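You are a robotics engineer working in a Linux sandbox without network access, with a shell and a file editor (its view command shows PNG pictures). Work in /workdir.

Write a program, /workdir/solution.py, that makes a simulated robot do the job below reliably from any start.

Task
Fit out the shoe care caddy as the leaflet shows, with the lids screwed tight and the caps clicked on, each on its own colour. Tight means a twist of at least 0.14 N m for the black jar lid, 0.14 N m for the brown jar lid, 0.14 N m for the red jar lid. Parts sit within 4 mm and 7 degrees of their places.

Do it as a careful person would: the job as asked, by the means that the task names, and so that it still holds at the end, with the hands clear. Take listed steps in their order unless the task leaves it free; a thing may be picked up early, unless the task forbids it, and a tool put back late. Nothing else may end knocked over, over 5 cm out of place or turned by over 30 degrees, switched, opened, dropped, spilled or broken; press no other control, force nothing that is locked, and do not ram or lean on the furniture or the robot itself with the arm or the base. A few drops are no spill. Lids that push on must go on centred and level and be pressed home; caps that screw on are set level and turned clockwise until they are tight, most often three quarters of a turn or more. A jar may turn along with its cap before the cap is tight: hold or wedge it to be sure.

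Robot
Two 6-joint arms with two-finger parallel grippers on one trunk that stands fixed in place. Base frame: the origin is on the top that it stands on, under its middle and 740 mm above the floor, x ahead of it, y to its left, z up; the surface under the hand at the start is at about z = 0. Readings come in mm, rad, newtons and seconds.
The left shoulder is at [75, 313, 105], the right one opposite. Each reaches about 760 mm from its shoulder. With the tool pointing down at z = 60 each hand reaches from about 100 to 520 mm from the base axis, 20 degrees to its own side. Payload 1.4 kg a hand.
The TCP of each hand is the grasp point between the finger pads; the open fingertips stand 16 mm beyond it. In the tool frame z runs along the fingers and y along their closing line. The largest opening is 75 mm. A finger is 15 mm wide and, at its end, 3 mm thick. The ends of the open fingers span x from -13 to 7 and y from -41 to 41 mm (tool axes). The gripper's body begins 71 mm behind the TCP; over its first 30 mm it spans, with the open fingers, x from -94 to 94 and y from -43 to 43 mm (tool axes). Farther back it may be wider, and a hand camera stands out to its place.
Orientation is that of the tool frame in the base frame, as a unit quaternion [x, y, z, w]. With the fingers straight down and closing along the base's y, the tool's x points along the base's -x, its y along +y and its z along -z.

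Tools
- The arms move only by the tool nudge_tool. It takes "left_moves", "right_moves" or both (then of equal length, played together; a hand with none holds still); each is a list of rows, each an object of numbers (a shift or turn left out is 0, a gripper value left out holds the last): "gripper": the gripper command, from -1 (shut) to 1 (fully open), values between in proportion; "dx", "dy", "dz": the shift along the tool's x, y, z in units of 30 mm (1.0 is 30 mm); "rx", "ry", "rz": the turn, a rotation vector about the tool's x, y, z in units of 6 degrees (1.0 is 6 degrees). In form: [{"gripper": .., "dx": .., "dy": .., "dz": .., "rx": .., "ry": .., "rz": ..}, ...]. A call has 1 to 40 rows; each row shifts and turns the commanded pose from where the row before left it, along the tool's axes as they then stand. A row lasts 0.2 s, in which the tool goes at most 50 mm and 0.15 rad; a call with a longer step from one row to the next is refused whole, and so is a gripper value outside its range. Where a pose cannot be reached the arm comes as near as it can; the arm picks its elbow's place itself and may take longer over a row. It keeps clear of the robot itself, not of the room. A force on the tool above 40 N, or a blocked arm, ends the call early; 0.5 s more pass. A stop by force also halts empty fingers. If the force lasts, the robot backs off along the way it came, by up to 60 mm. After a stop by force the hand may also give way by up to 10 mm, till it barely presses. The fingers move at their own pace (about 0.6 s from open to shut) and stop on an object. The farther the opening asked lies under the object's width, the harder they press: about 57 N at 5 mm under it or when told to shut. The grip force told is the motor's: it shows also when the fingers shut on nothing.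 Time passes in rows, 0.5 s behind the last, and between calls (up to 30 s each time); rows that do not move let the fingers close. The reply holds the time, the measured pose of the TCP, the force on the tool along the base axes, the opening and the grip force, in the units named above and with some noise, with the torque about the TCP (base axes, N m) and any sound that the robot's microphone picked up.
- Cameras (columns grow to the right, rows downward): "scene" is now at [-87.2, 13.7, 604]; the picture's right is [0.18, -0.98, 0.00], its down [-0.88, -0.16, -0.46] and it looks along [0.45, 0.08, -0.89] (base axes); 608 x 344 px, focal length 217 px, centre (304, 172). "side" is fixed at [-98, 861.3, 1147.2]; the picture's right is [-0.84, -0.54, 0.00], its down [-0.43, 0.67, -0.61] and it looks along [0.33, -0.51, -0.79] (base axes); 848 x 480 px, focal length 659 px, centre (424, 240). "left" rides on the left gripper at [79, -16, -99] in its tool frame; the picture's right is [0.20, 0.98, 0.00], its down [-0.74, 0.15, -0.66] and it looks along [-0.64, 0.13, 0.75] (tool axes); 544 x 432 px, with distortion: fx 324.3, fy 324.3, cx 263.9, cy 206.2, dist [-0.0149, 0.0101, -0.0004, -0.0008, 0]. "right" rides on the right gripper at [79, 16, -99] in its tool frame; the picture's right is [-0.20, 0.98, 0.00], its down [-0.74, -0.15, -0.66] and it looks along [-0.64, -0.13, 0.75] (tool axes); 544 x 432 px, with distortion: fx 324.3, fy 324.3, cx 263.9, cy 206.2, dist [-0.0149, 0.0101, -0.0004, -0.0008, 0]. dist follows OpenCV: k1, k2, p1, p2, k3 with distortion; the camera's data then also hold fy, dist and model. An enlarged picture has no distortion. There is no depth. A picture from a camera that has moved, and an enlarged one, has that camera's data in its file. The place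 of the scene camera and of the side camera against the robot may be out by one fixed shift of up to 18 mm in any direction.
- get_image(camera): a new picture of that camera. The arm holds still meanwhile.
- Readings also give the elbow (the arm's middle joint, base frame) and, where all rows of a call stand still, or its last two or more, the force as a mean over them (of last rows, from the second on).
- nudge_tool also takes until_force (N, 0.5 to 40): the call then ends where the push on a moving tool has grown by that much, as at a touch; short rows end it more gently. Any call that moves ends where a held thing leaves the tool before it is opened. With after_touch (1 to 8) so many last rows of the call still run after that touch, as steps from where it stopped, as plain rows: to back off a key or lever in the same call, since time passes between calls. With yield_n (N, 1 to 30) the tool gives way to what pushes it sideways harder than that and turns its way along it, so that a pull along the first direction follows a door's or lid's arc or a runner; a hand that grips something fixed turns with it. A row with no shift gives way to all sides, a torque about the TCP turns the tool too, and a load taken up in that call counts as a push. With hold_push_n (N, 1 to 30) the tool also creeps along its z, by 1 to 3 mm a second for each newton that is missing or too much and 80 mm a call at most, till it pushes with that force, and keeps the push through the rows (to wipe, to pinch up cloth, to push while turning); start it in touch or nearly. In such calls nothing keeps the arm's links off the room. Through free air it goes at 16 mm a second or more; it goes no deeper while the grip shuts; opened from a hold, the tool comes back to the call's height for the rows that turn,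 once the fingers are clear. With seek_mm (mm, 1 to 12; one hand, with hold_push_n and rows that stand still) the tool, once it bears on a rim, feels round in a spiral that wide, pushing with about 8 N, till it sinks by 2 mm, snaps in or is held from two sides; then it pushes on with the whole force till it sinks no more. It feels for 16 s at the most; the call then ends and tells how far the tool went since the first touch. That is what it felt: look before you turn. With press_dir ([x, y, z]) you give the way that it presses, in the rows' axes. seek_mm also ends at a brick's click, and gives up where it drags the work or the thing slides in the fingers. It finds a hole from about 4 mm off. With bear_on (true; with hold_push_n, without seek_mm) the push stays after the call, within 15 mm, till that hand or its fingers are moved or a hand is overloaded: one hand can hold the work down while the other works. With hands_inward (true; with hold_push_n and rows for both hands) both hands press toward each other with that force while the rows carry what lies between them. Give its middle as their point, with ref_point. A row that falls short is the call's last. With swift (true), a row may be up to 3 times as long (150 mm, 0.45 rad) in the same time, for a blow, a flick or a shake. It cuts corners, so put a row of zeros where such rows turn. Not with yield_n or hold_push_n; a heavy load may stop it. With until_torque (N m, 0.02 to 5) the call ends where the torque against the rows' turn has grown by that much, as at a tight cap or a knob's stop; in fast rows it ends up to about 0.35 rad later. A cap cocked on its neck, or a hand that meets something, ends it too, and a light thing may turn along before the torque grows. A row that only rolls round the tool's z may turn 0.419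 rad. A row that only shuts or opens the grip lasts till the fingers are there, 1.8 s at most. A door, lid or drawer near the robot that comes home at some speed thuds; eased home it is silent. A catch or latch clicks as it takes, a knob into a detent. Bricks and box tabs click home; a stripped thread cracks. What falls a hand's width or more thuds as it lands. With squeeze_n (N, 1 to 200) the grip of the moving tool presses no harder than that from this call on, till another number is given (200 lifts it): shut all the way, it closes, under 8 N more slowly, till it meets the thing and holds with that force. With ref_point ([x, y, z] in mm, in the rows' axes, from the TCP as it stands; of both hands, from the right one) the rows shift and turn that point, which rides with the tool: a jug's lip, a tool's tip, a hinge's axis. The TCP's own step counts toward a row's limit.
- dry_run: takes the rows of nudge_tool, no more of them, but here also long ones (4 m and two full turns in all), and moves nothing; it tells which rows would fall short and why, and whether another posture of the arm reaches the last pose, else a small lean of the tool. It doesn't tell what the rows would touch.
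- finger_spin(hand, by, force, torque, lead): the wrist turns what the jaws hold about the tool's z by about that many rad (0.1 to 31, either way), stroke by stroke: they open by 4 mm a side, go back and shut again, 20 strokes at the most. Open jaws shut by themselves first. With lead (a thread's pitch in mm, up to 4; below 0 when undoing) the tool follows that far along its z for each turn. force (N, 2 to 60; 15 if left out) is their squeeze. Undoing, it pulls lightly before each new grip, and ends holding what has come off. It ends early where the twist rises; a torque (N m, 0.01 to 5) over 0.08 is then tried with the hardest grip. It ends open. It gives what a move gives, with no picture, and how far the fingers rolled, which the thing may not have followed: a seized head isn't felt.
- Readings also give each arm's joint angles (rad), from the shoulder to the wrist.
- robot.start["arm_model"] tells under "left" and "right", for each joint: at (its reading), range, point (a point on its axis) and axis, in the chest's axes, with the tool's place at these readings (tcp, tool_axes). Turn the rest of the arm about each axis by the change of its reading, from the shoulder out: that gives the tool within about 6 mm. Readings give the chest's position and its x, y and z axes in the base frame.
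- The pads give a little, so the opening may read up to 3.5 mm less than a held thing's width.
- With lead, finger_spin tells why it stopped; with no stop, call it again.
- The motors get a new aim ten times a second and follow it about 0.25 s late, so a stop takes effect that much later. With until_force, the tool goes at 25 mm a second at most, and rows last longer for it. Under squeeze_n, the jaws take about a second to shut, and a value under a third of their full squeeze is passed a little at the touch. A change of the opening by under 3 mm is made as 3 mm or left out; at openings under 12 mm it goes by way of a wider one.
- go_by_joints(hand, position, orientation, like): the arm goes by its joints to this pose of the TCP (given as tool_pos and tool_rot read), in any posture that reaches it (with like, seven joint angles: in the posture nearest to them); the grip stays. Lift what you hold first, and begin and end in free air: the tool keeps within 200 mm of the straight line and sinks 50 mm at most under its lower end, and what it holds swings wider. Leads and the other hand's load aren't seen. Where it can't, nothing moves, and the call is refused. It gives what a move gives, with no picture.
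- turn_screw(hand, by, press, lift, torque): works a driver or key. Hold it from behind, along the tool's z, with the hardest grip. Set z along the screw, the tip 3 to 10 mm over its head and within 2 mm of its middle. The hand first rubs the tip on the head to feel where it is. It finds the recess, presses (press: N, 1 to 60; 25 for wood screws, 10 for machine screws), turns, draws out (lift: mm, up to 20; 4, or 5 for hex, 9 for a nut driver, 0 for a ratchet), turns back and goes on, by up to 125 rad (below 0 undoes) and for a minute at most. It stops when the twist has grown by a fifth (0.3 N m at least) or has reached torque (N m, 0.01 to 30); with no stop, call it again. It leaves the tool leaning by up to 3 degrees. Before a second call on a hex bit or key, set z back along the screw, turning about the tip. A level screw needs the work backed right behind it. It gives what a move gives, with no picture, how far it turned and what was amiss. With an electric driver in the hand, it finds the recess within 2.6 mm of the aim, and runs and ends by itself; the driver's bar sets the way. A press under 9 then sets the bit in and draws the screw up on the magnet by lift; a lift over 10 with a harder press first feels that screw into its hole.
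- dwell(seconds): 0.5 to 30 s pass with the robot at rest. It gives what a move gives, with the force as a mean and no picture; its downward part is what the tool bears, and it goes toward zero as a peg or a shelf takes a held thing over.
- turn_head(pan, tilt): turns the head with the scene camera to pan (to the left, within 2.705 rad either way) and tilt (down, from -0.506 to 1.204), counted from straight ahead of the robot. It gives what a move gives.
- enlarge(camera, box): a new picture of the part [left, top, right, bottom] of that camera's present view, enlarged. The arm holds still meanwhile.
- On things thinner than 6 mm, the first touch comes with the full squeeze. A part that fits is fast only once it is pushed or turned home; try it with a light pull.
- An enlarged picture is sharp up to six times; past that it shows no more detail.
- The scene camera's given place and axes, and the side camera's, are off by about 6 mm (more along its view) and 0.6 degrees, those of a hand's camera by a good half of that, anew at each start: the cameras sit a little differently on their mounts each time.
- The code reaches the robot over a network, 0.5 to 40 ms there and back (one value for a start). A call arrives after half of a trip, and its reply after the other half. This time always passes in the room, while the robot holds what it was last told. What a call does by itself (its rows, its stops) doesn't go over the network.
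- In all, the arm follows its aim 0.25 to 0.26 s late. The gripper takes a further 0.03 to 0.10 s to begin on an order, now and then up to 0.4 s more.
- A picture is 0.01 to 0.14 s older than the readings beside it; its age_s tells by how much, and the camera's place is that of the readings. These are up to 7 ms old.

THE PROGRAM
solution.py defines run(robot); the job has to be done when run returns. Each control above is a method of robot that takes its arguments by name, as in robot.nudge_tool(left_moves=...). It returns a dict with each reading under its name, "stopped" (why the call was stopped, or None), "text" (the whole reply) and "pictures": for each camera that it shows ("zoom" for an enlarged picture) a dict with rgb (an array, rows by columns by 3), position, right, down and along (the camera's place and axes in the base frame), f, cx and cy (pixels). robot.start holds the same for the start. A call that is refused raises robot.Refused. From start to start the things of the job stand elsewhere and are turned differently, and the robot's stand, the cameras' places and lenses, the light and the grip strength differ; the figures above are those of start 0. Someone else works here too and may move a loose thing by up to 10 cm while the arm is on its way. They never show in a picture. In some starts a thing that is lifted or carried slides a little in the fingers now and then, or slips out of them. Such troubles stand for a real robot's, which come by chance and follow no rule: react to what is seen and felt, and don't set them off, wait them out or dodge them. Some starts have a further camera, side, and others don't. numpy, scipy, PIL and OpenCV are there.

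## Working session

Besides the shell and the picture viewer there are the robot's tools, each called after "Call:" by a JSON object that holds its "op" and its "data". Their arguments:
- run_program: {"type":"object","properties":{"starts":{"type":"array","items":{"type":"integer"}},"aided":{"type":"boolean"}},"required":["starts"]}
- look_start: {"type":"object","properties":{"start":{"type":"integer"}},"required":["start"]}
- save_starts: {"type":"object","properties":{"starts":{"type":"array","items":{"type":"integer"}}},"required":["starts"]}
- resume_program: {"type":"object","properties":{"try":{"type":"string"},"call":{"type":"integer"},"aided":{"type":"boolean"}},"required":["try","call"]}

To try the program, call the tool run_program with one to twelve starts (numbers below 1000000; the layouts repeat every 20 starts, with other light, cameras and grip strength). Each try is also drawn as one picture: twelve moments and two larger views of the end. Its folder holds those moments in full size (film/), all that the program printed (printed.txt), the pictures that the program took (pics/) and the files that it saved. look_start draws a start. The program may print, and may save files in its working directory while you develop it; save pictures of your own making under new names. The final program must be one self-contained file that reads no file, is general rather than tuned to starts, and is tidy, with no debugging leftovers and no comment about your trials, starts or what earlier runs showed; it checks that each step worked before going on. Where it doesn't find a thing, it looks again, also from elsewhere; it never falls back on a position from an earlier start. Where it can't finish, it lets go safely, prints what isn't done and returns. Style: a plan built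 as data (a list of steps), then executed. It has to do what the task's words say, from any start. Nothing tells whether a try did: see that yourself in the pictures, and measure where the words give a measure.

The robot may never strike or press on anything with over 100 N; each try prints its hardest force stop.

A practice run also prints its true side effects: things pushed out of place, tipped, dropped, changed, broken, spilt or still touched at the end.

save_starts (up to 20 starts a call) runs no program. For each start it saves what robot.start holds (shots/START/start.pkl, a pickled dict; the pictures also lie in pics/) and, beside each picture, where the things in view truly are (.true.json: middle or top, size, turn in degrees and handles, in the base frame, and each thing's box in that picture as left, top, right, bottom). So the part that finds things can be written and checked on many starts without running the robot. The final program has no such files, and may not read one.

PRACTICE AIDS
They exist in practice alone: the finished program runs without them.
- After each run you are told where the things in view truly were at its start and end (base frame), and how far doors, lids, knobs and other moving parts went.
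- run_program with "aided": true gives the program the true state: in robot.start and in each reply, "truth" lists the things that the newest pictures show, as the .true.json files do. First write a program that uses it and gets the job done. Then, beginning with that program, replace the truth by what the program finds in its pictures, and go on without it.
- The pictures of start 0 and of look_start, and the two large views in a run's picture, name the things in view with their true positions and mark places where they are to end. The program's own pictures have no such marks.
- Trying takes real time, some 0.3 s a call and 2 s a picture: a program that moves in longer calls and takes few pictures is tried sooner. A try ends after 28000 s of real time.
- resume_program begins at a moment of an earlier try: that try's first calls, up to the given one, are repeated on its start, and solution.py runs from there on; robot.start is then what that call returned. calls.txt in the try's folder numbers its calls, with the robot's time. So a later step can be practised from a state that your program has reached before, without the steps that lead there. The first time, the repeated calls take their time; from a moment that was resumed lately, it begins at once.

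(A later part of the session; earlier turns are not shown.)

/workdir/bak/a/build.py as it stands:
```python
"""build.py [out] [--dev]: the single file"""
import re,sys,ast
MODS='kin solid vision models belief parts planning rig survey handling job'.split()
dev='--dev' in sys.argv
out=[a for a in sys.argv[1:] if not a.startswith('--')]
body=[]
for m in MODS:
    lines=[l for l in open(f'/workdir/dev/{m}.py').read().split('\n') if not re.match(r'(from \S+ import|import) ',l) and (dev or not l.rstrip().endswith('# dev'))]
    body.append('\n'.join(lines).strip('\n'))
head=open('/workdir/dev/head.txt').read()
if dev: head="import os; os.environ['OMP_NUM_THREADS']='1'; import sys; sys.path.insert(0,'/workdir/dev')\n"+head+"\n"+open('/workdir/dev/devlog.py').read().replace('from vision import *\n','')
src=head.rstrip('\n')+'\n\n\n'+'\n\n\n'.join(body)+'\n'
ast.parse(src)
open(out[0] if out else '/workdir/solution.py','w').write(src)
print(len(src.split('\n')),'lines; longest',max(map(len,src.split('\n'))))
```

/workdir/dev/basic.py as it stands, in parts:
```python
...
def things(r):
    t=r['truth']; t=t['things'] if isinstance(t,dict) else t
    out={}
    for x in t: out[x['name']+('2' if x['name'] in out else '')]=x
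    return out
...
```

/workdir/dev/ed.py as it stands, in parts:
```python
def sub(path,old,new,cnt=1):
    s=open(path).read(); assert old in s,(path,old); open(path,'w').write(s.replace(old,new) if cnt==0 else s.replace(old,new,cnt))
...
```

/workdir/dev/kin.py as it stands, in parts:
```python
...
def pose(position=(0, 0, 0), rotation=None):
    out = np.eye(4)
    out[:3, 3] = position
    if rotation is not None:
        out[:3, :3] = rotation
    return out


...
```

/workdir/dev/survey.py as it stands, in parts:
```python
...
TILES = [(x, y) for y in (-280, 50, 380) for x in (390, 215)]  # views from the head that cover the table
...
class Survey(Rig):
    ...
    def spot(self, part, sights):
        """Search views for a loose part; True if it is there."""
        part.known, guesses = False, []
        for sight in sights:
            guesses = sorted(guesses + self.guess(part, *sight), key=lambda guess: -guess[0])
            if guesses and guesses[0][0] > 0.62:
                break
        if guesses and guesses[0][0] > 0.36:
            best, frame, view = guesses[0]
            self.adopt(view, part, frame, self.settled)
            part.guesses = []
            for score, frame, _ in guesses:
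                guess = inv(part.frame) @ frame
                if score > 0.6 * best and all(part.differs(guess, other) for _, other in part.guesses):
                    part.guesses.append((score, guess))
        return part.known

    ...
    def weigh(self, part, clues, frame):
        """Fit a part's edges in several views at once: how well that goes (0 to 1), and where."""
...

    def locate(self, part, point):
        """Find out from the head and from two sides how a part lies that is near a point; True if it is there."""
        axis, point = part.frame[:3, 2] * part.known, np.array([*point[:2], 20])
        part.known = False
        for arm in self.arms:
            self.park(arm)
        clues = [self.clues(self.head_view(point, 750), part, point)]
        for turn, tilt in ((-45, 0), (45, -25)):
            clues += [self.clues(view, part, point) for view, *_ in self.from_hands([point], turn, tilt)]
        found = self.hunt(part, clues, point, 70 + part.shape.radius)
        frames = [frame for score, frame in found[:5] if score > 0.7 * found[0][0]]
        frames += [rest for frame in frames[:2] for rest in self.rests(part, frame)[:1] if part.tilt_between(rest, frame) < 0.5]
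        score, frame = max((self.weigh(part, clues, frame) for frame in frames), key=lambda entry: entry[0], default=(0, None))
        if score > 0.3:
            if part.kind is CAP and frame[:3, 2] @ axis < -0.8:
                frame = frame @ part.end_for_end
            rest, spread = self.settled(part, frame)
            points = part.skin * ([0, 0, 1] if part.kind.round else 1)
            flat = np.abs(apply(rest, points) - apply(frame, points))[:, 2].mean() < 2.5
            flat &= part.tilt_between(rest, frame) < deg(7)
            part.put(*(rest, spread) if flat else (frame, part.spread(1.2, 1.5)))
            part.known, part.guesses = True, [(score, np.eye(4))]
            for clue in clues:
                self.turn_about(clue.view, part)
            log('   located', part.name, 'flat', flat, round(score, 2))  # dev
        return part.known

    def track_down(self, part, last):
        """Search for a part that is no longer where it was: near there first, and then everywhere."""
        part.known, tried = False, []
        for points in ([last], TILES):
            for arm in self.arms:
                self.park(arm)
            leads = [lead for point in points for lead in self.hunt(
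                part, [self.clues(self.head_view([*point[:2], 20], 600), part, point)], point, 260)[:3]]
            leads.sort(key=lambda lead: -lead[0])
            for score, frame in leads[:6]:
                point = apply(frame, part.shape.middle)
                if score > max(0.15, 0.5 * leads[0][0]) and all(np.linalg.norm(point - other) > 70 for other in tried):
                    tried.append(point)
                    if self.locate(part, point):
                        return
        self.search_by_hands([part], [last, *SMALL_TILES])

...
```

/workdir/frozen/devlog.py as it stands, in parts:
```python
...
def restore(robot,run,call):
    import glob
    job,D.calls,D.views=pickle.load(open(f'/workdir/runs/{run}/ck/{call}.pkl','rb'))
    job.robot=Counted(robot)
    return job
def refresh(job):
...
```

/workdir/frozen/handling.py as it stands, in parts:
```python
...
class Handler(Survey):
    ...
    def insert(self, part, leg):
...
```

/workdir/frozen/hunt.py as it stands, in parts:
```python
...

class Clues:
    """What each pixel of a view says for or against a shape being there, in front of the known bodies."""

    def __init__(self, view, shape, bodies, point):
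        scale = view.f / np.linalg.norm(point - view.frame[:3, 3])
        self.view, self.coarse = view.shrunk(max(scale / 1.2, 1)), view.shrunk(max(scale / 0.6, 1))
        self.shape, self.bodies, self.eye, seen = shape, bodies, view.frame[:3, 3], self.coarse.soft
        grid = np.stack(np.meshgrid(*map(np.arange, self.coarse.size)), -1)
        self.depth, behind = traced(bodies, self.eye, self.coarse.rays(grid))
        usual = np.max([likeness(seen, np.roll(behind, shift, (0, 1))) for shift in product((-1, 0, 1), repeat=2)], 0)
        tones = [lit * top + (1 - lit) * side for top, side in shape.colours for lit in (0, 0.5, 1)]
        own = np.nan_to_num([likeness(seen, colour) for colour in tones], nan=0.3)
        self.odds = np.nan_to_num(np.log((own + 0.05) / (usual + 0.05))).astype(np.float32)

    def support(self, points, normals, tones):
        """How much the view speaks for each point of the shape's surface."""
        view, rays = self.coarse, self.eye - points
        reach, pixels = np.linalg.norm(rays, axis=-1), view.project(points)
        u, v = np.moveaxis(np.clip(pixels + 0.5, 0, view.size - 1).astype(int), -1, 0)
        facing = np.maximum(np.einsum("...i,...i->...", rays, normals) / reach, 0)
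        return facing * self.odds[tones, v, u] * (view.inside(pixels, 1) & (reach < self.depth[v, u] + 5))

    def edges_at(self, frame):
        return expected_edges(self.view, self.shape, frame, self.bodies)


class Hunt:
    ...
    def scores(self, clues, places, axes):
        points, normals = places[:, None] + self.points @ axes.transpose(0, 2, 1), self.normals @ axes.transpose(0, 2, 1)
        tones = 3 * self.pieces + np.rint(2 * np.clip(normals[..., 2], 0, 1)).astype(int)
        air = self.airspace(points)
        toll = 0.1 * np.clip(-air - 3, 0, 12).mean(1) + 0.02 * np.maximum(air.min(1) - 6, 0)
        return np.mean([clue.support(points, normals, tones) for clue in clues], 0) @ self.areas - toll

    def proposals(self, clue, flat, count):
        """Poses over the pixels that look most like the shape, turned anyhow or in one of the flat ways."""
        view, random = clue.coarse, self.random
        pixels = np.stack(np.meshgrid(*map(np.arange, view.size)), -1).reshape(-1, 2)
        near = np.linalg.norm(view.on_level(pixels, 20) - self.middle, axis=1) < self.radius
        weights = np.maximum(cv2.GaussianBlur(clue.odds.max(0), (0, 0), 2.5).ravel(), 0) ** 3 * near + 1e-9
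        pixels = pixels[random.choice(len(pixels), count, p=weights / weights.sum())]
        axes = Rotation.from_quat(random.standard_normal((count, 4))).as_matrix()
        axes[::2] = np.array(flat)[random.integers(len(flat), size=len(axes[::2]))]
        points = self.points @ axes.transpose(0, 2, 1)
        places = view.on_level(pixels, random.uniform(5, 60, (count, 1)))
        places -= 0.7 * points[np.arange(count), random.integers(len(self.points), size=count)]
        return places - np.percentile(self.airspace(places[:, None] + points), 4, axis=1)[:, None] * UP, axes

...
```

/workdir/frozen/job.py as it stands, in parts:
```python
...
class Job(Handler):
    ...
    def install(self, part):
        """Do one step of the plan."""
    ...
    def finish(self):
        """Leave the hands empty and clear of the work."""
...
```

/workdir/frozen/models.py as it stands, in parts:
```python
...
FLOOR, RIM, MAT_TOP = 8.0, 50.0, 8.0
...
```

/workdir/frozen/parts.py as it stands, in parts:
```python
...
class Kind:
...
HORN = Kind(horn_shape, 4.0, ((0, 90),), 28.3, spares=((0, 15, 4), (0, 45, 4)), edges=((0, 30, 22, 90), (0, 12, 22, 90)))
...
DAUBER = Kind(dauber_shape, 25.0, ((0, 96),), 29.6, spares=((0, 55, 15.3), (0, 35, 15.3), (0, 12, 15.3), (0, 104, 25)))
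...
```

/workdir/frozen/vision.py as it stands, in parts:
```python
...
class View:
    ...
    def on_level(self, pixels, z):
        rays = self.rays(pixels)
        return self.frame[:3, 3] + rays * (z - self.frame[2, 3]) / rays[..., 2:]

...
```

```bash
cd /workdir/dev; cat parts.py; cat y5.py; cat offl.py
```

```text
from belief import *

# ------------------------------------------------------------------- parts

PAD = np.array([-2.0, 0.0, 8.0])  # the middle of the finger pads, in the tool's frame
LYING = [turn @ rot("x", np.pi / 2) for turn in headings(range(0, 360, 15))]


@dataclass(frozen=True)
class Kind:
    build: object  # makes the shape
    width: float  # between the fingers
    spots: tuple  # (x, z) where the pads may take it, the best first
    depth: float  # how far it goes into or onto its seat
    spares: tuple = ()  # (x, z, width) where they may take it when it has fallen
    edges: tuple = ()  # (x, z, width, slant) where they may take a plate from edge to edge

    @property
    def round(self):
        return not self.edges


DIVIDER = Kind(divider_shape, 6.0, ((28, 29), (45, 29), (-15, 29), (-45, 29)), 42.0,
               edges=((25, 21, 42, 0), (-25, 21, 42, 0), (65, 21, 42, 0), (-65, 21, 42, 0)))
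PANEL = Kind(panel_shape, 6.0, ((0, 104), (62, 84), (-62, 84), (85, 58), (-85, 58)), 42.0,
             spares=((0, 20, 6), (120, 21, 6), (-120, 21, 6)),
             edges=((0, 106, 20, 0), (25, 106, 20, 0), (-25, 106, 20, 0), (125, 21, 42, 0), (-125, 21, 42, 0)))
HORN = Kind(horn_shape, 4.0, ((0, 90),), 28.3, spares=((0, 15, 4), (0, 45, 4)), edges=((0, 30, 22, 90), (0, 12, 22, 90)))
JAR = Kind(jar_shape, 50.0, ((0, 27),), 9.6, spares=((0, 12, 50),))
LID = Kind(lid_shape, 52.0, ((0, 10.5), (0, 12.5), (0, 15)), 8.0, spares=((0, 4.5, 52), (0, 1, 52)))
BOTTLE = Kind(bottle_shape, 30.0, ((0, 60), (0, 45)), 17.6, spares=((0, 25, 30), (0, 10, 30)))
CAP = Kind(cap_shape, 29.8, ((0, 14), (0, 17)), 18.0, spares=((0, 9, 29.8), (0, 4, 29.8)))
DAUBER = Kind(dauber_shape, 25.0, ((0, 96),), 29.6, spares=((0, 55, 15.3), (0, 35, 15.3), (0, 12, 15.3), (0, 104, 25)))


@dataclass
class Pinch:
    """A place on a part where the fingers can take it."""
    frame: np.ndarray  # at the middle of the pads, with y along their closing line
    width: float
    usual: bool  # fit for putting the part in its place
    shallow: bool = False  # only the fingertips get hold


def pinches(kind):
    return ([Pinch(pose([x, 0, z]), kind.width, True) for x, z in kind.spots]
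            + [Pinch(pose([x, 0, z]), width, False) for x, z, width in kind.spares]
            + [Pinch(pose([x, 8.5 - kind.width / 2, z], rot("y", deg(slant + flip)) @ rot("x", -np.pi / 2)), width, False, True)
               for x, z, width, slant in kind.edges for flip in (0, 180)])


@dataclass(frozen=True)
class Step:
    """One line of the leaflet: a part, what it goes on, and where on that."""
    name: str
    kind: Kind
    colour: str
    base: str
    seat: tuple  # x, y, z and turn (degrees) in the base's frame
    action: str = "insert"
    racked: tuple = None  # x and y of its holder on the rack


PLAN = [
    Step("first divider", DIVIDER, None, "caddy", (-47.5, 0, FLOOR, 90), racked=(0, -55)),
    Step("second divider", DIVIDER, None, "caddy", (47.5, 0, FLOOR, 90), racked=(0, -110)),
    Step("handle panel", PANEL, None, "caddy", (0, 0, FLOOR, 0), racked=(0, 0)),
    Step("black jar", JAR, "black", "caddy", (-95, -45, FLOOR, 0)),
    Step("brown jar", JAR, "brown", "caddy", (0, -45, FLOOR, 0)),
    Step("red jar", JAR, "red", "caddy", (95, -45, FLOOR, 0)),
    Step("black lid", LID, "black", "black jar", (0, 0, 38, 0), "screw"),
    Step("brown lid", LID, "brown", "brown jar", (0, 0, 38, 0), "screw"),
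    Step("red lid", LID, "red", "red jar", (0, 0, 38, 0), "screw"),
    Step("white bottle", BOTTLE, "white", "caddy", (-76, 49, FLOOR, 0)),
    Step("blue bottle", BOTTLE, "blue", "caddy", (114, 49, FLOOR, 0)),
    Step("white cap", CAP, "white", "white bottle", (0, 0, 76, 0), "click"),
    Step("blue cap", CAP, "blue", "blue bottle", (0, 0, 76, 0), "click"),
    Step("black dauber", DAUBER, "black", "caddy", (-117, 49, FLOOR, 0), racked=(-35, -177)),
    Step("brown dauber", DAUBER, "brown", "caddy", (-22, 49, FLOOR, 0), racked=(35, -177)),
    Step("red dauber", DAUBER, "red", "caddy", (73, 49, FLOOR, 0), racked=(-105, -177)),
    Step("shoe horn", HORN, None, "caddy", (20, 49, FLOOR, 0), racked=(100, -177)),
]


class Part(Thing):
    finest = 2.2

    def __init__(self, belief, step):
        kind = step.kind
        super().__init__(belief, step.name, kind.build(PAINT[step.colour]) if step.colour else kind.build())
        self.step, self.kind, self.pinches = step, kind, pinches(kind)
        self.guesses = [(0.0, np.eye(4))]  # poses from its own that a view left open, with their scores
        self.shunned = []  # the arms and tool poses with which something went wrong
        self.turned = 0.0  # how far it has been screwed on
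        self.fast = False  # clicked on or on its thread, so that it must not be pulled
        self.seat = pose(step.seat[:3], rot("z", deg(step.seat[3])))
        self.end_for_end = pose(self.shape.high[2] * UP, rot("x", np.pi))
        sides = np.vstack([self.shape.edges(np.array(eye))[0] for eye in ((FAR, 0, 0), (0, FAR, 0))])
        self.skin = sides[np.unique((sides // 7).astype(int), axis=0, return_index=True)[1]]

    def spread(self, shift, turn):
        """As spread_of; a round part's turn about its own axis is of no interest."""
        return spread_of(shift, np.broadcast_to(turn, 3) * [1, 1, 0.01 if self.kind.round else 1])

    def pinch(self, hold):
        """The pinch that a pose in the hand comes nearest to."""
        point, line = apply(inv(hold), PAD), hold[1, :3] * (not self.kind.round)
        return min(self.pinches, key=lambda p: np.linalg.norm(p.frame[:3, 3] - point) - 200 * abs(p.frame[:3, 1] @ line))

    def fills(self, arm):
        """Whether a hand's shut fingers stand so far apart that they can be holding the part."""
        width = self.pinch(inv(arm.frame) @ self.frame).width
        return 0.85 * width - 1.5 < arm.opening < width + 3

    def tilt_between(self, a, b):
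        """The angle between two of its poses, but for a round part's turn about its own axis."""
        return np.arccos(np.clip(a[:3, 2] @ b[:3, 2], -1, 1)) if self.kind.round else gap(a, b)[1]

    def differs(self, a, b):
        return gap(a, b)[0] > 10 or self.tilt_between(a, b) > deg(6)

    def resting(self, xy, axes, level):
        """The pose with these axes whose middle is over xy and that touches the level."""
        lowest = (np.vstack(self.shape.corners) @ axes[2]).min()
        return pose([*(xy - (axes @ self.shape.middle)[:2]), level - lowest], axes)

    def attitudes(self):
        """The ways it can stand or lie on a flat top, and how likely each is."""
        if not self.kind.round:
            return [(LYING, 1.0), (headings(range(0, 180, 15)), 0.9)]
        return [([np.eye(3)], 1.0), (LYING, 0.5 if self.kind is LID else 0.95), ([rot("x", np.pi)], 0.7)]

    def balls(self, frame):
        """Its skin in this pose, as balls of no size."""
        return np.c_[apply(frame, self.skin), np.zeros(len(self.skin))]
from vv import *
def test(r,n,name):
    v,p,fits=loadview(r,n); S=shapes()
    B=[(S[k],f) for k,f in p['things'].items() if k!=name]+[(gripper_shape(round(o)),f) for h,(f,o,_) in p['arms'].items()]
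    balance(v,B); fr=p['things'][name]
    sc=v.f/np.linalg.norm(fr[:3,3]-v.frame[:3,3]); v=v.shrunk(sc/2.2) if sc>2.64 else v
    f=search(v,lambda place:outline(v,S[name],place,B),fr,spread_of(3,3))
    print(r[-2:],n,round(f.share,2),f.count,(twist_of(fr,f.frame)*[1,1,1,57,57,57]).round(1))
for n in (168,170,171,179,180,188,189,197,198): test('047_start61',n,'white cap')
for n in (157,159,169,179,180): test('047_start57',n,'white bottle')
from vv import *
from job import *
import devlog
class R:
    def __init__(s,st=12): s.start=pickle.load(open(f'/workdir/shots/{st}/start.pkl','rb'))
def job_at(run,call):
    return refresh(restore(R(),run,call))
```

```bash
cd /workdir/runs; grep -H "located" */log.txt | sed -E 's/\/log.txt: +located//' | awk '{print}' | grep -E "panel|divider|horn|dauber" | cut -c1-90 | tail -40; echo; grep -H "located" */log.txt | grep -vE "panel|divider|horn|dauber" | awk '{print $NF}' | sort -n | tr '\n' ' '; grep -n "TABLE" /workdir/dev/*.py | head; grep -n "def rise" -A14 /workdir/dev/planning.py
```

```text
041_start10 handle panel flat False 0.72
042_start22 first divider flat True 0.79
042_start22 second divider flat True 0.79
042_start22 black dauber flat False 0.45
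042_start22 brown dauber flat False 0.36
042_start22 brown dauber flat False 0.43
042_start22 red dauber flat False 0.37
042_start22 shoe horn flat False 0.5
042_start24 first divider flat False 0.85
042_start24 second divider flat False 0.88
042_start24 handle panel flat False 0.78
042_start24 black dauber flat False 0.45
042_start24 brown dauber flat False 0.43
042_start33 first divider flat True 0.79
042_start33 second divider flat True 0.78
042_start33 handle panel flat False 0.58
042_start33 black dauber flat True 0.61
042_start33 brown dauber flat True 0.55
042_start33 red dauber flat True 0.41
042_start33 shoe horn flat False 0.33
042_start33 shoe horn flat False 0.33
042_start33 shoe horn flat False 0.32
049_start72 handle panel flat True 0.34

0.31 0.32 0.33 0.34 0.37 0.39 0.4 0.41 0.42 0.42 0.43 0.44 0.45 0.46 0.46 0.46 0.47 0.47 0.48 0.48 0.5 0.5 0.5 0.5 0.52 0.54 0.55 0.56 0.56 0.56 0.57 0.57 0.57 0.59 0.59 0.59 0.6 0.6 0.61 0.62 0.63 0.64 0.64 0.65 0.65 0.66 0.66 0.66 0.67 0.67 0.67 0.69 0.69 0.69 0.69 0.69 0.7 0.7 0.7 0.7 0.7 0.71 0.71 0.71 0.71 0.71 0.72 0.72 0.73 0.73 0.73 0.74 0.74 0.75 0.76 0.76 0.78 0.8 0.81 0.81 0.84 /workdir/dev/q3.py:18:print(likeness(c,TABLE_COLOUR))
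/workdir/dev/solid.py:144:TABLE_COLOUR = np.array([180.0, 138.0, 90.0])
/workdir/dev/solid.py:151:    colour = np.tile(TABLE_COLOUR, (len(rays), 1))
/workdir/dev/vision.py:7:TABLE = (350, 0), (400, 850)  # the middle and the half size of the part of the table that is sure to be there
/workdir/dev/vision.py:81:    beyond = (np.abs(eye[:2] + depth[:, None] * rays[:, :2] - TABLE[0]) > TABLE[1]).any(1).reshape(2, count)
/workdir/dev/vision.py:349:    maps = np.pad([maps, np.maximum(maps - likeness(view.soft, TABLE_COLOUR), 0)], ((0, 0), (0, 0), (1, 1), (1, 1)),
/workdir/dev/vision.py:385:    beside = np.maximum(fit - likeness(seen, TABLE_COLOUR), 0)[inside & (marks < 0)]
/workdir/dev/w3.py:9:    on, beside = np.maximum(fit,likeness(seen,colours+sheen))[inside & (marks > 0)], np.maximum(fit - likeness(seen, TABLE_COLOUR), 0)[inside & (marks < 0)]
199:    def rise(self):
200-        """How far the part has to be lifted to come out of where it is."""
201-        return next((z for z in range(15, 55, 5)
202-                     if clearances(self.part.balls(shifted(self.part.frame, z * UP)), self.bodies).min() > 5), 55)
203-
204-    def options(self, arm, hold, site):
205-        """The stances for each twin of the pose, with only the cost of their joint angles."""
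206-        back, opening = stand_off(self.part, hold), self.part.pinch(hold).width + 2 * site.margin
207-        roll = pose(rotation=rot("z", np.arctan2(hold[1, 0], hold[1, 1]) * self.part.kind.round))
208-        for twin in np.array(twins(self.part, site.rest, self.fallen)) @ roll:
209-            tool = twin @ inv(hold)
210-            stance = Stance(twin, tool, tool @ back, shifted(tool, site.rise * UP), opening)
211-            if tool[2, 2] < 0.35:
212-                stance.cost = awkwardness(arm, arm.joints_for(tool))
213-            q, excess = arm.joints_for(stance.back) if stance.cost < np.inf else None, 0.0
```

```bash
cd /workdir/dev; ./lg 049_start72 "TROUBLE handle panel the handle panel slipped" "TROUBLE handle panel the handle panel is not where" "." 75 170 | sed -n 1,90p | grep -v "hunt\|weigh\|spring" | head -70
```

```text
TROUBLE handle panel the handle panel slipped out of the fingers
=== checkpoint 92 trouble
#93 l n=1 tool=[374.4 328.46 191.77] F=[0.1 0.6 0.9] w=0.0 
#94 l n=19 tool=[14.49 697.15 229.58] F=[0.6 1.2 -0.4] w=0.0 
view 44 #95 cam=[-82.1 5.7 614.79] f=279
view 45 #96 cam=[-82.1 5.7 614.79] f=600
 fit v45 caddy: share 0.85 n 1932 blur 0.2 d [-0.15 0.04 -0.1] [-0.05 -0. 0.04]
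view 46 #97 cam=[-82.07 5.71 614.77] f=600
 fit v46 rack: share 0.76 n 809 blur 0.2 d [0.08 -0.16 -0.1] [0.03 -0.02 0.01]
view 47 #98 cam=[-81.91 5.71 614.83] f=600
 fit v47 mat: share 0.94 n 216 blur 0.2 d [0.14 0.15 -0.15] [0.01 0.05 -0.02]
view 48 #99 cam=[-81.79 5.76 614.8] f=800
 fit v48 black jar: share 0.97 n 220 blur 0.5 d [-0.49 -1.37 0.38] [0.02 0.02 0.02]
view 49 #100 cam=[-82.25 5.98 614.78] f=800
 fit v49 brown jar: share 0.97 n 214 blur 0.4 d [0.08 -0.44 0.12] [0.02 0.04 0.02]
view 50 #101 cam=[-82.56 6.08 614.68] f=800
 fit v50 red jar: share 0.99 n 220 blur 0.5 d [-0.56 -0.66 0.42] [0.02 0.04 -0.01]
view 51 #102 cam=[-82.77 6.03 614.46] f=800
 fit v51 white bottle: share 0.97 n 152 blur 0.4 d [-0.21 0.04 -0.07] [0.02 0.03 -0.01]
view 52 #103 cam=[-82.75 6.1 614.38] f=800
 fit v52 blue bottle: share 0.77 n 153 blur 0.6 d [-0.41 -0.16 0.12] [-0.01 0.05 -0.]
view 53 #104 cam=[-82.81 6.08 614.31] f=800
 fit v53 black lid: share 0.96 n 228 blur 0.9 d [0.32 -0.81 1.65] [-1.09 -0.81 -0.04]
view 54 #105 cam=[-82.05 6.23 614.22] f=800
 fit v54 brown lid: share 0.39 n 160 blur 0.5 d [0.69 0.2 -0.25] [0.01 -0.01 0.]
 fit v54 brown lid: share 0.76 n 140 blur 7.2 d [-4.9 1.04 0.04] [-0.03 -0.02 -0.]
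view 55 #106 cam=[-82.04 6.2 614.22] f=800
 fit v55 red lid: share 0.78 n 212 blur 0.4 d [0. -0.07 0.12] [0.01 0.02 -0.]
view 56 #107 cam=[-82.12 6.21 614.19] f=800
 fit v56 white cap: share 1.00 n 74 blur 0.4 d [-0.16 -0.55 0.4] [-0.01 -0.02 -0.01]
view 57 #108 cam=[-82.05 6.06 614.3] f=800
 fit v57 blue cap: share 0.93 n 120 blur 0.4 d [-0.44 0.12 -0.11] [0.01 0.03 -0.01]
missing handle panel [392.0, 333.0, 66.0] y-90 t0
view 58 #109 cam=[-82.03 6.09 614.2] f=600
 fit v58 rack: share 0.76 n 809 blur 0.2 d [-0.01 0.18 -0.12] [0.02 -0.01 -0.01]
view 59 #110 cam=[-82.03 6.04 614.23] f=750
 fit v59 rack: share 0.62 n 462 blur 0.2 d [-0.03 0.11 -0.24] [0. -0.02 -0.01]
 fit v59 rack: share 0.62 n 462 blur 7.5 d [-0.01 0.02 -0.19] [0.02 -0.03 0.02]
#111 l n=21 tool=[355.52 400.98 162.29] F=[1.7 1.4 1.4] w=0.0 
view 60 #112 cam=[262.43 443.44 243.68] f=324
 fit v60 rack: share 0.39 n 315 blur 1.6 d [0.38 -0.52 -0.17] [-0. -0.06 -0.1]
 fit v60 rack: share 0.40 n 315 blur 10.0 d [0.55 -0.48 -0.17] [0.06 -0.03 -0.11]
#113 l n=16 tool=[378.96 282.28 156.56] F=[-1.1 0.3 -0.9] w=0.0 
view 61 #114 cam=[331.96 184.15 229.04] f=324
 fit v61 rack: share 0.47 n 309 blur 1.3 d [0.27 -0.31 -0.21] [-0.05 -0.06 -0.06]
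 fit v61 rack: share 0.47 n 308 blur 9.9 d [0.48 -0.57 -0.08] [0.06 -0.09 -0.27]
 located handle panel flat True 0.34
found handle panel True [413.97 346.04 62.94] [-0. -0.34 0.94]
rescue handle panel 0.0 [('left', (3.9), ([0., 6., 106.]), ([0., -1., -0.])), ('left', (4.4), ([0., 6., 106.]), ([-0., -1., 0.])), ('left', (4.4), ([25., 6., 106.]), ([0.
#115 l n=19 g=32.0 tool=[385.54 343.33 145.52] F=[-0.3 -0.2 5.5] w=31.5 
view 62 #116 cam=[297.62 256.72 188.63] f=324
 fit v62 rack: share 0.44 n 68 blur 3.9 d [0.01 0.06 -0.01] [-0.01 -0. -0.01]
 fit v62 rack: share 0.42 n 69 blur 14.5 d [0.45 -1.29 -0.55] [-0.12 -0.06 -1.05]
 fit v62 handle panel: share 0.58 n 151 blur 14.3 d [-4.09 -17.1 -12.12] [-8.5 -0.02 -1.12]
 fit v62 handle panel: share 0.64 n 158 blur 16.9 d [0.86 -18.27 -12.09] [-9.76 0.21 0.21]
TROUBLE handle panel the handle panel is not where it was
=== checkpoint 116 trouble
#117 l n=1 tool=[385.45 344.32 145.82] F=[0.1 -0.4 3.8] w=31.5 
#118 l n=18 tool=[16.61 699.8 230.98] F=[-0.8 -2.1 -2.4] w=31.9 
view 63 #119 cam=[-81.95 5.97 614.26] f=279
view 64 #120 cam=[-81.95 5.97 614.26] f=600
 fit v64 caddy: share 0.86 n 1932 blur 0.1 d [-0.11 0.04 -0.08] [-0.02 0. 0.02]
view 65 #121 cam=[-81.94 5.97 614.25] f=600
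 fit v65 rack: share 0.88 n 714 blur 0.1 d [-0.37 0.11 0.09] [-0.04 0. 0.08]
view 66 #122 cam=[-82.22 5.93 614.17] f=600
 fit v66 mat: share 0.93 n 216 blur 0.1 d [-0.04 0.16 0.01] [-0.01 0.02 -0.]
view 67 #123 cam=[-82.15 5.91 614.13] f=800
 fit v67 handle panel: share 0.34 n 342 blur 10.5 d [-4.88 -3.83 -1.27] [2.85 2.19 3.33]
```

```bash
cd /workdir/dev; cat freeze; cat /workdir/solution.py; grep -n "FOOT\|FEET" kin.py models.py planning.py | head; cat devlog.py | head -120
```

```text
#!/bin/bash
rm -rf /workdir/frozen; mkdir /workdir/frozen; cd /workdir/dev
cp kin.py solid.py vision.py hunt.py models.py belief.py parts.py planning.py rig.py survey.py handling.py job.py devlog.py drop.py /workdir/frozen/
sed 's#/workdir/dev#/workdir/frozen#' stub.txt > /workdir/solution.py
import os; os.environ['OMP_NUM_THREADS']='1'
import sys; sys.path.insert(0,'/workdir/frozen')
from job import *
kin.py:78:FOOT = {hand: np.array([60.0, 300.0 * side, 105.0]) for hand, side in SIDE.items()}
kin.py:94:    shoulder = FOOT[hand] + 20.0 * swing[:, 0]
kin.py:101:    points = np.array([FOOT[hand], shoulder, elbow, knuckle, wrist, wrist])
kin.py:112:    wrist = tool[:3, 3] - tool[:3, :3] @ TOOL - FOOT[hand]
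planning.py:15:FEET = np.array([rod for s in BOTH for rod in ((60, s * 300, 0, 60, s * 300, 105, 76, 122),
planning.py:63:    rods = np.vstack([np.r_[points[1], points[2], 66, 112], FEET])
planning.py:73:    posts = np.array([(-20, 0), FOOT[hand][:2] * [1, -1]])
planning.py:89:    place = np.r_[FOOT[arm.hand][:2], height] + radius * rot("z", swing)[:, 0]
import os, pickle, time, cv2, numpy as np
from vision import *
np.set_printoptions(precision=2,suppress=True,linewidth=200)
class D: f=None; views=0; calls=0; clock=0; t0=time.time(); on=True; truth=None
def log(*a):
    if not D.on: return
    if D.f is None: D.f=open('log.txt','a')
    print(*a,file=D.f,flush=True)
def log_call(rig,control,args,r):
    D.clock=r['clock']
    if not D.on: return
    hs=[h for h in SIDE if h+'_moves' in args or args.get('hand')==h]
    opt={k:v for k,v in args.items() if not k.endswith('_moves')}
    for a in rig.arms:
        if a.hand in hs:
            rows=args.get(a.hand+'_moves',[]); g=[x['gripper'] for x in rows if 'gripper' in x]
            extra=[l for l in r['text'].split('\n') if l.strip() and not any(l.startswith(p) for p in('clock','left_','right_','chest','head','left joints','right joints','truth'))]
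            log(f"#{D.calls} t={r['clock']:.1f} {a.hand[0]} {control[:5]} n={len(rows)} {opt or ''} {'g=%.1f'%(37.5*(1+g[0])) if g else ''} tool={a.frame[:3,3]} F={a.force} M={a.moment} w={a.opening} ff={r[a.hand+'_finger_force']}",r['stopped'] or '',' | '.join(extra)[:400])
def log_view(rig,view,picture):
    D.views+=1; view.number=D.views
    if not D.on: return
    os.makedirs('v',exist_ok=True)
    p={k:v for k,v in picture.items() if k!='rgb'}; p['png']=cv2.imencode('.png',picture['rgb'])[1]
    p['frame']=view.frame; p['things']={n:t.frame for n,t in rig.things.items() if t.known}
    p['arms']={a.hand:(a.frame,a.opening,a.reading) for a in rig.arms}
    p['truth']=D.truth
    pickle.dump(p,open(f'v/{D.views}.pkl','wb'))
    log(f"view {D.views} #{D.calls} cam={view.frame[:3,3]} f={view.f:.0f} cpu={time.process_time():.0f} wall={time.time()-D.t0:.0f}")
def log_fit(rig,view,thing,fit,blur,spread):
    if not D.on: return
    t=twist_of(thing.frame,fit.frame); name=getattr(thing,'name',None) or thing.hand
    log(f"   fit v{view.number} {name}: share {fit.share:.2f} n {fit.count} blur {blur:.1f} d {t[:3]} {np.degrees(t[3:])} chi {np.sqrt(t@np.linalg.solve(spread,t)):.1f}")
    with open(f'v/{view.number}.fits','ab') as f: pickle.dump((name,inv(view.frame)@fit.frame,fit.share,fit.count,inv(view.frame)@thing.frame),f)
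class Counted:
    """Counts the calls, as calls.txt does."""
    def __init__(s,robot): s._r=robot; s.start=robot.start; s.Refused=getattr(robot,'Refused',Exception)
    def __getattr__(s,n):
        f=getattr(s._r,n)
        def g(**k):
            D.calls+=1
            r=f(**k)
            if r.get('truth'): D.truth=r['truth']
            return r
        return g
def checkpoint(job,tag):
    if not D.on: return
    os.makedirs('ck',exist_ok=True)
    robot=job.robot; job.robot=None
    pickle.dump((job,D.calls,D.views),open(f'ck/{D.calls}.pkl','wb')); job.robot=robot
    log(f'=== checkpoint {D.calls} {tag}')
def restore(robot,run,call):
    import glob
    job,D.calls,D.views=pickle.load(open(f'/workdir/runs/{run}/ck/{call}.pkl','rb'))
    job.robot=Counted(robot)
    return job
def refresh(job):
    import survey,belief,parts
    S={n:s for n,s,*_ in survey.FURNISHINGS}
    for n,t in job.things.items():
        if n in S: t.shape=S[n]
    for st in parts.PLAN:
        new=parts.Part(belief.Belief(),st); t=job.things[st.name]
        for k,v in new.__dict__.items():
            if k in('shape','step','kind','seat','skin','pinches') or k not in t.__dict__: setattr(t,k,v)
    for t in job.things.values(): t.__dict__.setdefault('done',False)
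    new=type(job)(job.robot)
    for k,v in new.__dict__.items():
        if k not in job.__dict__: setattr(job,k,v)
    for a,b in zip(job.arms,new.arms):
        if 'foot' not in a.__dict__: a.foot=belief.Node(job.belief,pose(FOOT[a.hand]),belief.spread_of(3,0.1))
        for k,v in b.__dict__.items():
            if k not in a.__dict__: setattr(a,k,v)
    return job
def log_truth(*names):
    if not D.truth: return
    T=D.truth['things'] if isinstance(D.truth,dict) else D.truth
    log('   truth',[{k:v for k,v in t.items() if k not in('box','size')} for t in T if any(n in t['name'] for n in names)])
def log_spring(arm,poses):
    if D.on and poses and np.linalg.norm(arm.force)+10*np.linalg.norm(arm.moment)>4:
        with open('spring.pkl','ab') as f: pickle.dump((arm.hand,inverse(arm.hand,poses[-1]),arm.q,arm.force,arm.moment),f)
def truth_of(key):
    if not D.truth: return ''
    T=D.truth['things'] if isinstance(D.truth,dict) else D.truth
    return ' '.join(f"{t['centre']} y{t['yaw']:.0f} t{t['tilt']}" for t in T if key in t['name'] and 'daub' not in t['name'])
```

```bash
cd /workdir/dev; ls *.txt; cat res.txt 2>/dev/null; cat ed.py; cat > e90.py <<'EOF'
from ed import sub
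sub('parts.py','''    edges: tuple = ()  # (x, z, width, slant) where they may take a plate from edge to edge
''','''    edges: tuple = ()  # (x, z, width, slant) where they may take a plate from edge to edge
    proof: float = 0.3  # how well the views have to bear out a pose; more for what has the table's colour
''')
sub('parts.py','''(-65, 21, 42, 0)))''','''(-65, 21, 42, 0)), proof=0.48)''')
sub('parts.py','''PANEL = Kind(panel_shape, 6.0, ((0, 104), (62, 84), (-62, 84), (85, 58), (-85, 58)), 42.0,
             spares=((0, 20, 6), (120, 21, 6), (-120, 21, 6)),
''','''PANEL = Kind(panel_shape, 6.0, ((0, 104), (62, 84), (-62, 84), (85, 58), (-85, 58)), 42.0,
             spares=((0, 20, 6), (120, 21, 6), (-120, 21, 6)), proof=0.48,
''')
sub('survey.py','''        if guesses and guesses[0][0] > 0.36:''','''        if guesses and guesses[0][0] > part.kind.proof + 0.06:''')
sub('survey.py','''    def locate(self, part, point):''','''    def berths(self, part, point):
        """The poses near a point that a part from the rack may have dropped into: its holder and its seat."""
        if not part.step.racked:
            return []
        homes = self.things["rack"].frame @ pose([*part.step.racked, MAT_TOP]), self.things["caddy"].frame @ part.seat
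        return [home @ pose([x, 0, 0]) for home in homes for x in ((0,) if part.kind in (DAUBER, HORN) else (0, -12, 12))
                if np.linalg.norm(home[:2, 3] - point[:2]) < 70]

    def locate(self, part, point):''')
sub('survey.py''','''        score, frame = max((self.weigh(part, clues, frame) for frame in frames), key=lambda entry: entry[0], default=(0, None))
        if score > 0.3:''','''        frames += self.berths(part, point)
        score, frame = max((self.weigh(part, clues, frame) for frame in frames), key=lambda entry: entry[0], default=(0, None))
        if score > part.kind.proof:''')
sub('survey.py','''        part.known, tried = False, []
        for points in ([last], TILES):''','''        part.known, tried = False, []
        if any(self.locate(part, home[:3, 3]) for home in self.berths(part, last)[:1]):
            return
        for points in ([last], TILES):''')
sub('hunt.py','''class Clues:''','''def out_of_reach(points):
    """How far points lie beyond the reach of both hands."""
    return np.maximum(np.min([np.linalg.norm((points - foot)[:, :2], axis=1) for foot in FOOT.values()], 0) - 600, 0)


class Clues:''')
sub('hunt.py','''0.02 * np.maximum(air.min(1) - 6, 0)''','''0.02 * (np.maximum(air.min(1) - 6, 0) + out_of_reach(places))''')
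sub('hunt.py','''        near = np.linalg.norm(view.on_level(pixels, 20) - self.middle, axis=1) < self.radius
''','''        ground = view.on_level(pixels, 20)
        near = (np.linalg.norm(ground - self.middle, axis=1) < self.radius) & (out_of_reach(ground) < 50)
''')
EOF
python e90.py; grep -n "def divider_shape" -A12 models.py; grep -n "def panel_shape" -A14 models.py; grep -n "def rack_shape" -A26 models.py
```

```text
head.txt
stub.txt
vision_v1.txt
def sub(path,old,new,cnt=1):
    s=open(path).read(); assert old in s,(path,old); open(path,'w').write(s.replace(old,new) if cnt==0 else s.replace(old,new,cnt))
def between(path,a,b,new):
    s=open(path).read(); i=s.index(a); j=len(s) if b is None else s.index(b,i); open(path,'w').write(s[:i]+new+s[j:])
69:def divider_shape():
70-    blocks = [box(-86, -3.7, -3, 3, 0, 42), box(3.7, 86, -3, 3, 0, 42), box(-3.7, 3.7, -3, 3, 0, 21)]
71-    return Shape([(block, BEECH) for block in blocks], step=3, glossy=True)
72-
73-
74-def mirrored(outline):
75-    return [(s * x, z) for x, z in outline for s in BOTH]
76-
77-
78-def panel_shape():
79-    blocks = [box(-43.9, 43.9, -3, 3, 0, 42), plate(mirrored([(111, 42), (92.5, 70)]), 6),
80-              plate(mirrored([(75.2, 96), (62, 116)]), 6)]
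81-    for s in BOTH:
78:def panel_shape():
79-    blocks = [box(-43.9, 43.9, -3, 3, 0, 42), plate(mirrored([(111, 42), (92.5, 70)]), 6),
80-              plate(mirrored([(75.2, 96), (62, 116)]), 6)]
81-    for s in BOTH:
82-        blocks += [box(s * 51.1, s * 141, -3, 3, 0, 42), box(s * 43.9, s * 51.1, -3, 3, 21.5, 42),
83-                   plate([(s * 42.5, 70), (s * 42.5, 96), (s * 75.2, 96), (s * 92.5, 70)], 6)]
84-        for z, t in ((70, 1), (96, -1)):
85-            blocks += [plate([(s * 42.5, z), (s * (42.5 - a), z + t * b), (s * 39.8, z + t * 2.7)], 6)
86-                       for a, b in ((8, 0), (0, 8))]
87-    return Shape([(block, BEECH) for block in blocks], glossy=True)
88-
89-
90-def horn_shape():
91-    outlines = [(11, 0), (11, 40)], [(11, 40), (17.7, 92), (15, 105), (7, 112)]
92-    return Shape([(plate(mirrored(outline), 4), AMBER) for outline in outlines], step=2.5, glossy=True)
43:def rack_shape():
44-    blocks = [(box(-145, 145, -215, 24.5, 0, MAT_TOP), FELT), *socket(100, -177, MAT_TOP, 36.3, HOLDER)]
45-    blocks += [(box(s * 64.4, s * 80, y + t * 3.5, y + t * 8.1, MAT_TOP, 21.6), CHOCK)
46-               for s in BOTH for t in BOTH for y in (0, -55, -110)]
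47-    return Shape(blocks, [(x, -177, 9.9, 12.2, MAT_TOP, 38.2, HOLDER) for x in (35, -35, -105)])
48-
49-
50-def mat_shape():
51-    return Shape([(box(-120.5, 120.5, -120, 120, 0, MAT_TOP), FELT)], step=5)
52-
53-
54-def tub_shape(a, b, height, cloth_height, cloth):
55-    levels = ((7, 0), (0, height))
56-    walls = [[(t * (a - c), s * (b - c - w), z) for t in BOTH for c, z in levels for w in (0, 6)] for s in BOTH]
57-    walls += [[(s * (a - c - w), t * (b - c - 6), z) for t in BOTH for c, z in levels for w in (0, 6)] for s in BOTH]
58-    heap = box(35 - a, a - 35, 20 - b, b - 20, 0, cloth_height)
59-    return Shape([(wall, TUB) for wall in walls], step=5,
60-                 vague=[(heap, (cloth, cloth)), (box(7 - a, a - 7, 7 - b, b - 7, 0, 4), (TUB[1], TUB[1]))])
61-
62-
63-def leaflet_shape():
64-    foot, rest = ([(0.553 * z + d, y, z) for z in span for y in (-212, 212) for d in (0, 4)]
65-                  for span in ((0, 130), (130, 266)))
66-    return Shape([(foot, PAPER)], step=5, vague=[(rest, ANY)])
67-
68-
69-def divider_shape():
```

```bash
cd /workdir/dev; ./freeze; cat > /workdir/solution.py <<'EOF'
import os; os.environ['OMP_NUM_THREADS']='1'
import sys; sys.path.insert(0,'/workdir/frozen')
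from job import *
def run(robot):
    job=refresh(restore(robot,'049_start72',92))
    try:
        job.install(job.things['handle panel'])
    except Trouble as t: print(t)
    job.finish()
EOF
```

```text
(no output)
```

Call:
{"op": "resume_program", "data": {"try": "049_start72", "call": 92, "aided": true}}

```text
start 72: the program ran to its end; ended at 276 s after 47 calls; force stops 0; side effects: none; picture: runs/050_start72/film.png
truly, at the start (base frame, mm): shoe care caddy middle [330.0, 9.0, 25.0], turned -96.0 degrees; slotted divider middle [337.0, 333.0, 29.0], turned -90.0 degrees; slotted divider middle [282.0, 333.0, 29.0], turned -90.0 degrees; handle panel middle [392.0, 333.0, 66.0], turned -90.0 degrees; black dauber middle [215.0, 368.0, 64.0], turned -90.0 degrees; brown dauber middle [215.0, 298.0, 64.0], turned -90.0 degrees; red dauber middle [215.0, 438.0, 64.0], turned -90.0 degrees; shoe horn middle [215.0, 233.0, 64.0], turned -90.0 degrees; black polish jar middle [293.0, -210.0, 31.0], turned -90.0 degrees; brown polish jar middle [293.0, -293.0, 31.0], turned -90.0 degrees; red polish jar middle [280.0, -363.0, 31.0], turned 16.0 degrees; white cleaner bottle middle [378.0, -323.0, 55.0], turned -90.0 degrees; blue gloss bottle middle [374.0, -394.0, 55.0], turned 24.0 degrees; black jar lid middle [170.0, -284.0, 15.0], turned -80.0 degrees; brown jar lid middle [193.0, -382.0, 16.0], turned -156.0 degrees; red jar lid middle [210.0, -210.0, 16.0], turned -90.0 degrees
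truly, at the end (base frame, mm): shoe care caddy middle [330.0, 9.0, 25.0], turned -96.0 degrees; slotted divider middle [335.0, 56.0, 29.0], turned 174.0 degrees; slotted divider middle [326.0, -38.0, 29.0], turned 174.0 degrees; handle panel middle [331.0, 9.0, 66.0], turned 84.0 degrees; black dauber middle [215.0, 368.0, 64.0], turned -90.0 degrees; brown dauber middle [215.0, 298.0, 64.0], turned -90.0 degrees; red dauber middle [215.0, 438.0, 64.0], turned -90.0 degrees; shoe horn middle [215.0, 233.0, 64.0], turned -90.0 degrees; black polish jar middle [293.0, -210.0, 31.0], turned -90.0 degrees; brown polish jar middle [293.0, -293.0, 31.0], turned -90.0 degrees; red polish jar middle [280.0, -363.0, 31.0], turned 16.0 degrees; white cleaner bottle middle [378.0, -323.0, 55.0], turned -90.0 degrees; blue gloss bottle middle [374.0, -394.0, 55.0], turned 24.0 degrees; black jar lid middle [170.0, -284.0, 15.0], turned -80.0 degrees; brown jar lid middle [193.0, -382.0, 16.0], turned -156.0 degrees; red jar lid middle [210.0, -210.0, 16.0], turned -90.0 degrees
```

```bash
cd /workdir/dev; grep -E "TROUBLE|missing|weigh|located|found|leg |rescue|seated" /workdir/runs/050_start72/log.txt | sed -E 's/ +/ /g' | cut -c1-170; cat /workdir/runs/050_start72/printed.txt; python build.py /tmp/clean.py; python unused.py; wc /tmp/clean.py; cat build.py
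```

```text
missing handle panel [392.0, 333.0, 66.0] y-90 t0
 weigh handle panel 0.3 [428.91 322.92 50.17] [-0.01 0.67 0.74] [(0.42, 265), (0.39, 215), (0.36, 222)]
 weigh handle panel 0.29 [429.22 323.01 50. ] [-0. 0.68 0.73] [(0.41, 266), (0.38, 215), (0.36, 223)]
 weigh handle panel 0.24 [427.31 323.07 51.56] [-0.02 0.64 0.77] [(0.32, 229), (0.35, 176), (0.3, 200)]
 weigh handle panel 0.41 [415.39 340.06 59.88] [ 0.01 -0.43 0.9 ] [(0.45, 361), (0.41, 276), (0.48, 242)]
 weigh handle panel 0.43 [403.94 336.68 65.95] [0.02 0.25 0.97] [(0.44, 278), (0.48, 255), (0.48, 199)]
 weigh handle panel 0.3 [425.66 322.06 59.89] [0.03 0.45 0.89] [(0.28, 337), (0.26, 230), (0.43, 266)]
 weigh handle panel 0.74 [390.67 336.78 66.97] [-0. -0. 1.] [(0.81, 309), (0.76, 284), (0.84, 192)]
 weigh handle panel 0.55 [389.41 344.98 68.38] [0. 0. 1.] [(0.61, 311), (0.56, 275), (0.66, 191)]
 weigh handle panel 0.51 [391.16 326.72 66.36] [ 0. -0.01 1. ] [(0.55, 300), (0.51, 290), (0.66, 198)]
 located handle panel flat False 0.74
found handle panel True [390.67 336.78 66.97] [-0. -0. 1.]
leg handle panel left to caddy costs [np.float64(5.3)] hold [-66.62 0. 90.83] [ 0.34 0. -0.94]
seated handle panel [-0.19 -0.4 0.11 0.24 -0.08 0.13] [(0.91, 93), (0.88, 362)] [331.0, 9.0, 66.0] y84 t0
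2836 lines; longest 128
unused arg on_table thing
dups []
undefined set()
  2835  18229 146296 /tmp/clean.py
"""build.py [out] [--dev]: the single file"""
import re,sys,ast
MODS='kin solid vision hunt models belief parts planning rig survey handling job'.split()
dev='--dev' in sys.argv
out=[a for a in sys.argv[1:] if not a.startswith('--')]
body=[]
for m in MODS:
    lines=[l for l in open(f'/workdir/dev/{m}.py').read().split('\n') if not re.match(r'(from \S+ import|import) ',l) and (dev or not l.rstrip().endswith('# dev'))]
    body.append('\n'.join(lines).strip('\n'))
head=open('/workdir/dev/head.txt').read()
if dev: head="import os; os.environ['OMP_NUM_THREADS']='1'; import sys; sys.path.insert(0,'/workdir/dev')\n"+head+"\n"+open('/workdir/dev/devlog.py').read().replace('from vision import *\n','')
src=head.rstrip('\n')+'\n\n\n'+'\n\n\n'.join(body)+'\n'
ast.parse(src)
open(out[0] if out else '/workdir/solution.py','w').write(src)
print(len(src.split('\n')),'lines; longest',max(map(len,src.split('\n'))))
```

```bash
cd /workdir/dev; cat head.txt; grep -nE "#" /tmp/clean.py | sed -E 's/^([0-9]+):.*# /\1: /' | cut -c1-130 | grep -v "^[0-9]*: ---" | tr '\n' '|' | cut -c1-9000; echo; grep -nEi "start[0-9]|trial|earlier|debug|truth|log\(|print\(|open\(" /tmp/clean.py | cut -c1-140
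```

```text
"""Fits out the shoe care caddy.

Every thing has a solid model whose edges are fitted to the pictures.  One filter
corrects the things' poses, the cameras' places and the arms' readings together.
PLAN lists the leaflet's steps; Job works through them and checks each one.
"""
import re
from contextlib import suppress
from copy import copy
from dataclasses import dataclass, replace
from functools import lru_cache
from itertools import product, takewhile

import cv2
import numpy as np
from scipy.cluster.vq import kmeans2
from scipy.linalg import block_diag
from scipy.ndimage import distance_transform_edt
from scipy.spatial import ConvexHull
from scipy.spatial.transform import Rotation
92: Joints: swing, shoulder, elbow, wrist pitch, wrist lean, roll, all with the|93: same sense on both arms.|101: N m a radian|320: the middle and the half size of the part of the table that is sure to be there|321: what the room's light may add to the colour of a glossy thing|502: of the expected edges that were found|503: of the expected edges|504: of those found|505: the share, less a toll for lying far from the prior|705: A thing that has fallen may lean anywhere.  Many poses are tried against the colours of several views.|813: Sizes in mm.  Each thing's frame is at the middle of its underside.|932: A finger's sections from the tip back: z, x from, x to, inner face, outer face.|950: The arms' readings, the cameras' places and the things' poses are all a little|951: wrong.  One extended Kalman filter corrects them together from the pictures.|1035: px a mm; beyond that the rounding of its edges shows|1058: what it would read in free air under its present command|1132: the middle of the finger pads, in the tool's frame|1138: makes the shape|1139: between the fingers|1140: (x, z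) where the pads may take it, the best first|1141: how far it goes into or onto its seat|1142: (x, z, width) where they may take it when it has fallen|1143: (x, z, width, slant) where they may take a plate from edge to edge|1144: how well the views have to bear out a pose; more for what has the table's colour|1167: at the middle of the pads, with y along their closing line|1169: fit for putting the part in its place|1170: only the fingertips get hold|1187: x, y, z and turn (degrees) in the base's frame|1189: x and y of its holder on the rack|1220: poses from its own that a view left open, with their scores|1221: the arms and tool poses with which something went wrong|1222: how far it has been screwed on|1223: clicked on or on its thread, so that it must not be pulled|1268: the gap between each open finger and a part that it takes, or lets go|1269: the corners of the space where one hand may pass a part to the other|1270: the least clearance on the way|1271: the fingertips, in the tool's frame|1272: from the TCP through the wrist, in the tool's axes|1273: about where the head's camera is|1276: Rods that fill the arms' feet: both ends, and how far the robot keeps a hand's camera and its gripper from them.|1370: what it is on; None for the table|1371: its pose in the room|1372: how far it has to be lifted to come clear|1373: the gap between it and each open finger|1374: how hard the hand may have to bear on it|1380: the part's pose|1382: the open hand, drawn back|1383: the hand with the part lifted clear|1386: how far the hand can turn a lid from here|1393: the part's pose in the hand|1397: what the part is set on; None for the table|1398: its pose there|1399: from where the cameras put the part to where it is felt to go in|1400: on the seat: the hand's turn, its push, and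 a correction of that|1443: the least clearance at a grasp|1444: whether any grasp will do|1675: the arm and the pose of its tool in the present move|1799: Neighbouring edges share their errors, so many count little more than a few.|1831: The things that stand about: name, shape, the middle and the radius of the part|1832: of the table to search first, and the headings to try.|1843: views from the head that cover the table|1844: and from the hands|1901: it swings toward the hand's camera, which can't tell how far|2263: how far a cap goes down as it clicks|2264: N m|2265: how far a lid turns on its thread, and how far it goes down|2688: the most attempts at one step of the plan, and the seconds after which none is begun|

423:    logs = np.log(colours + 25.0)
602:    expected = np.log(np.asarray(colour, np.float32) + 25.0)
603:    ratio, tint = np.log(colours + 25.0) - expected, expected - expected.mean(-1, keepdims=True)
684:        score[rows] = np.exp(sum(len(group) / len(on) * np.log(fit(rows, group) + 0.02) for group in groups))
732:        self.odds = np.nan_to_num(np.log((own + 0.05) / (usual + 0.05))).astype(np.float32)
805:                trial = places + moves[:, :3], axes @ Rotation.from_rotvec(moves[:, 3:] / levers).as_matrix()
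806:                new = self.scores(clues, *trial)
808:                scores[better], places[better], axes[better] = new[better], trial[0][better], trial[1][better]
1048:    """An arm's readings, and a model of how far they are from the truth: the pose of its foot,
1918:        trials = [(shares(guess), guess) for guess in guesses if part.tilt_between(guess, before) > deg(4)]
1919:        if not trials:
1921:        best, guess = max(trials, key=lambda trial: trial[0].sum())
1955:        light = np.log(view.sample(pixels[:, seen])[..., 2] + 25)
2003:        trials = [self.judge(view, thing, frame, on_table) for frame in frames]
2004:        score, frame = max(trials, key=lambda trial: trial[0], default=(0, None))
2096:        trials = [(score, *self.judge(view, part, frame, self.settled))
2098:        _, score, frame = max(trials, key=lambda trial: trial[0] + trial[1])
2795:                print(f"{part.name}: {trouble}")
2822:                print(trouble)
2832:        print(trouble)
2835:    print("Not done: " + ", ".join(undone) if undone else "The caddy is fitted out.")
```

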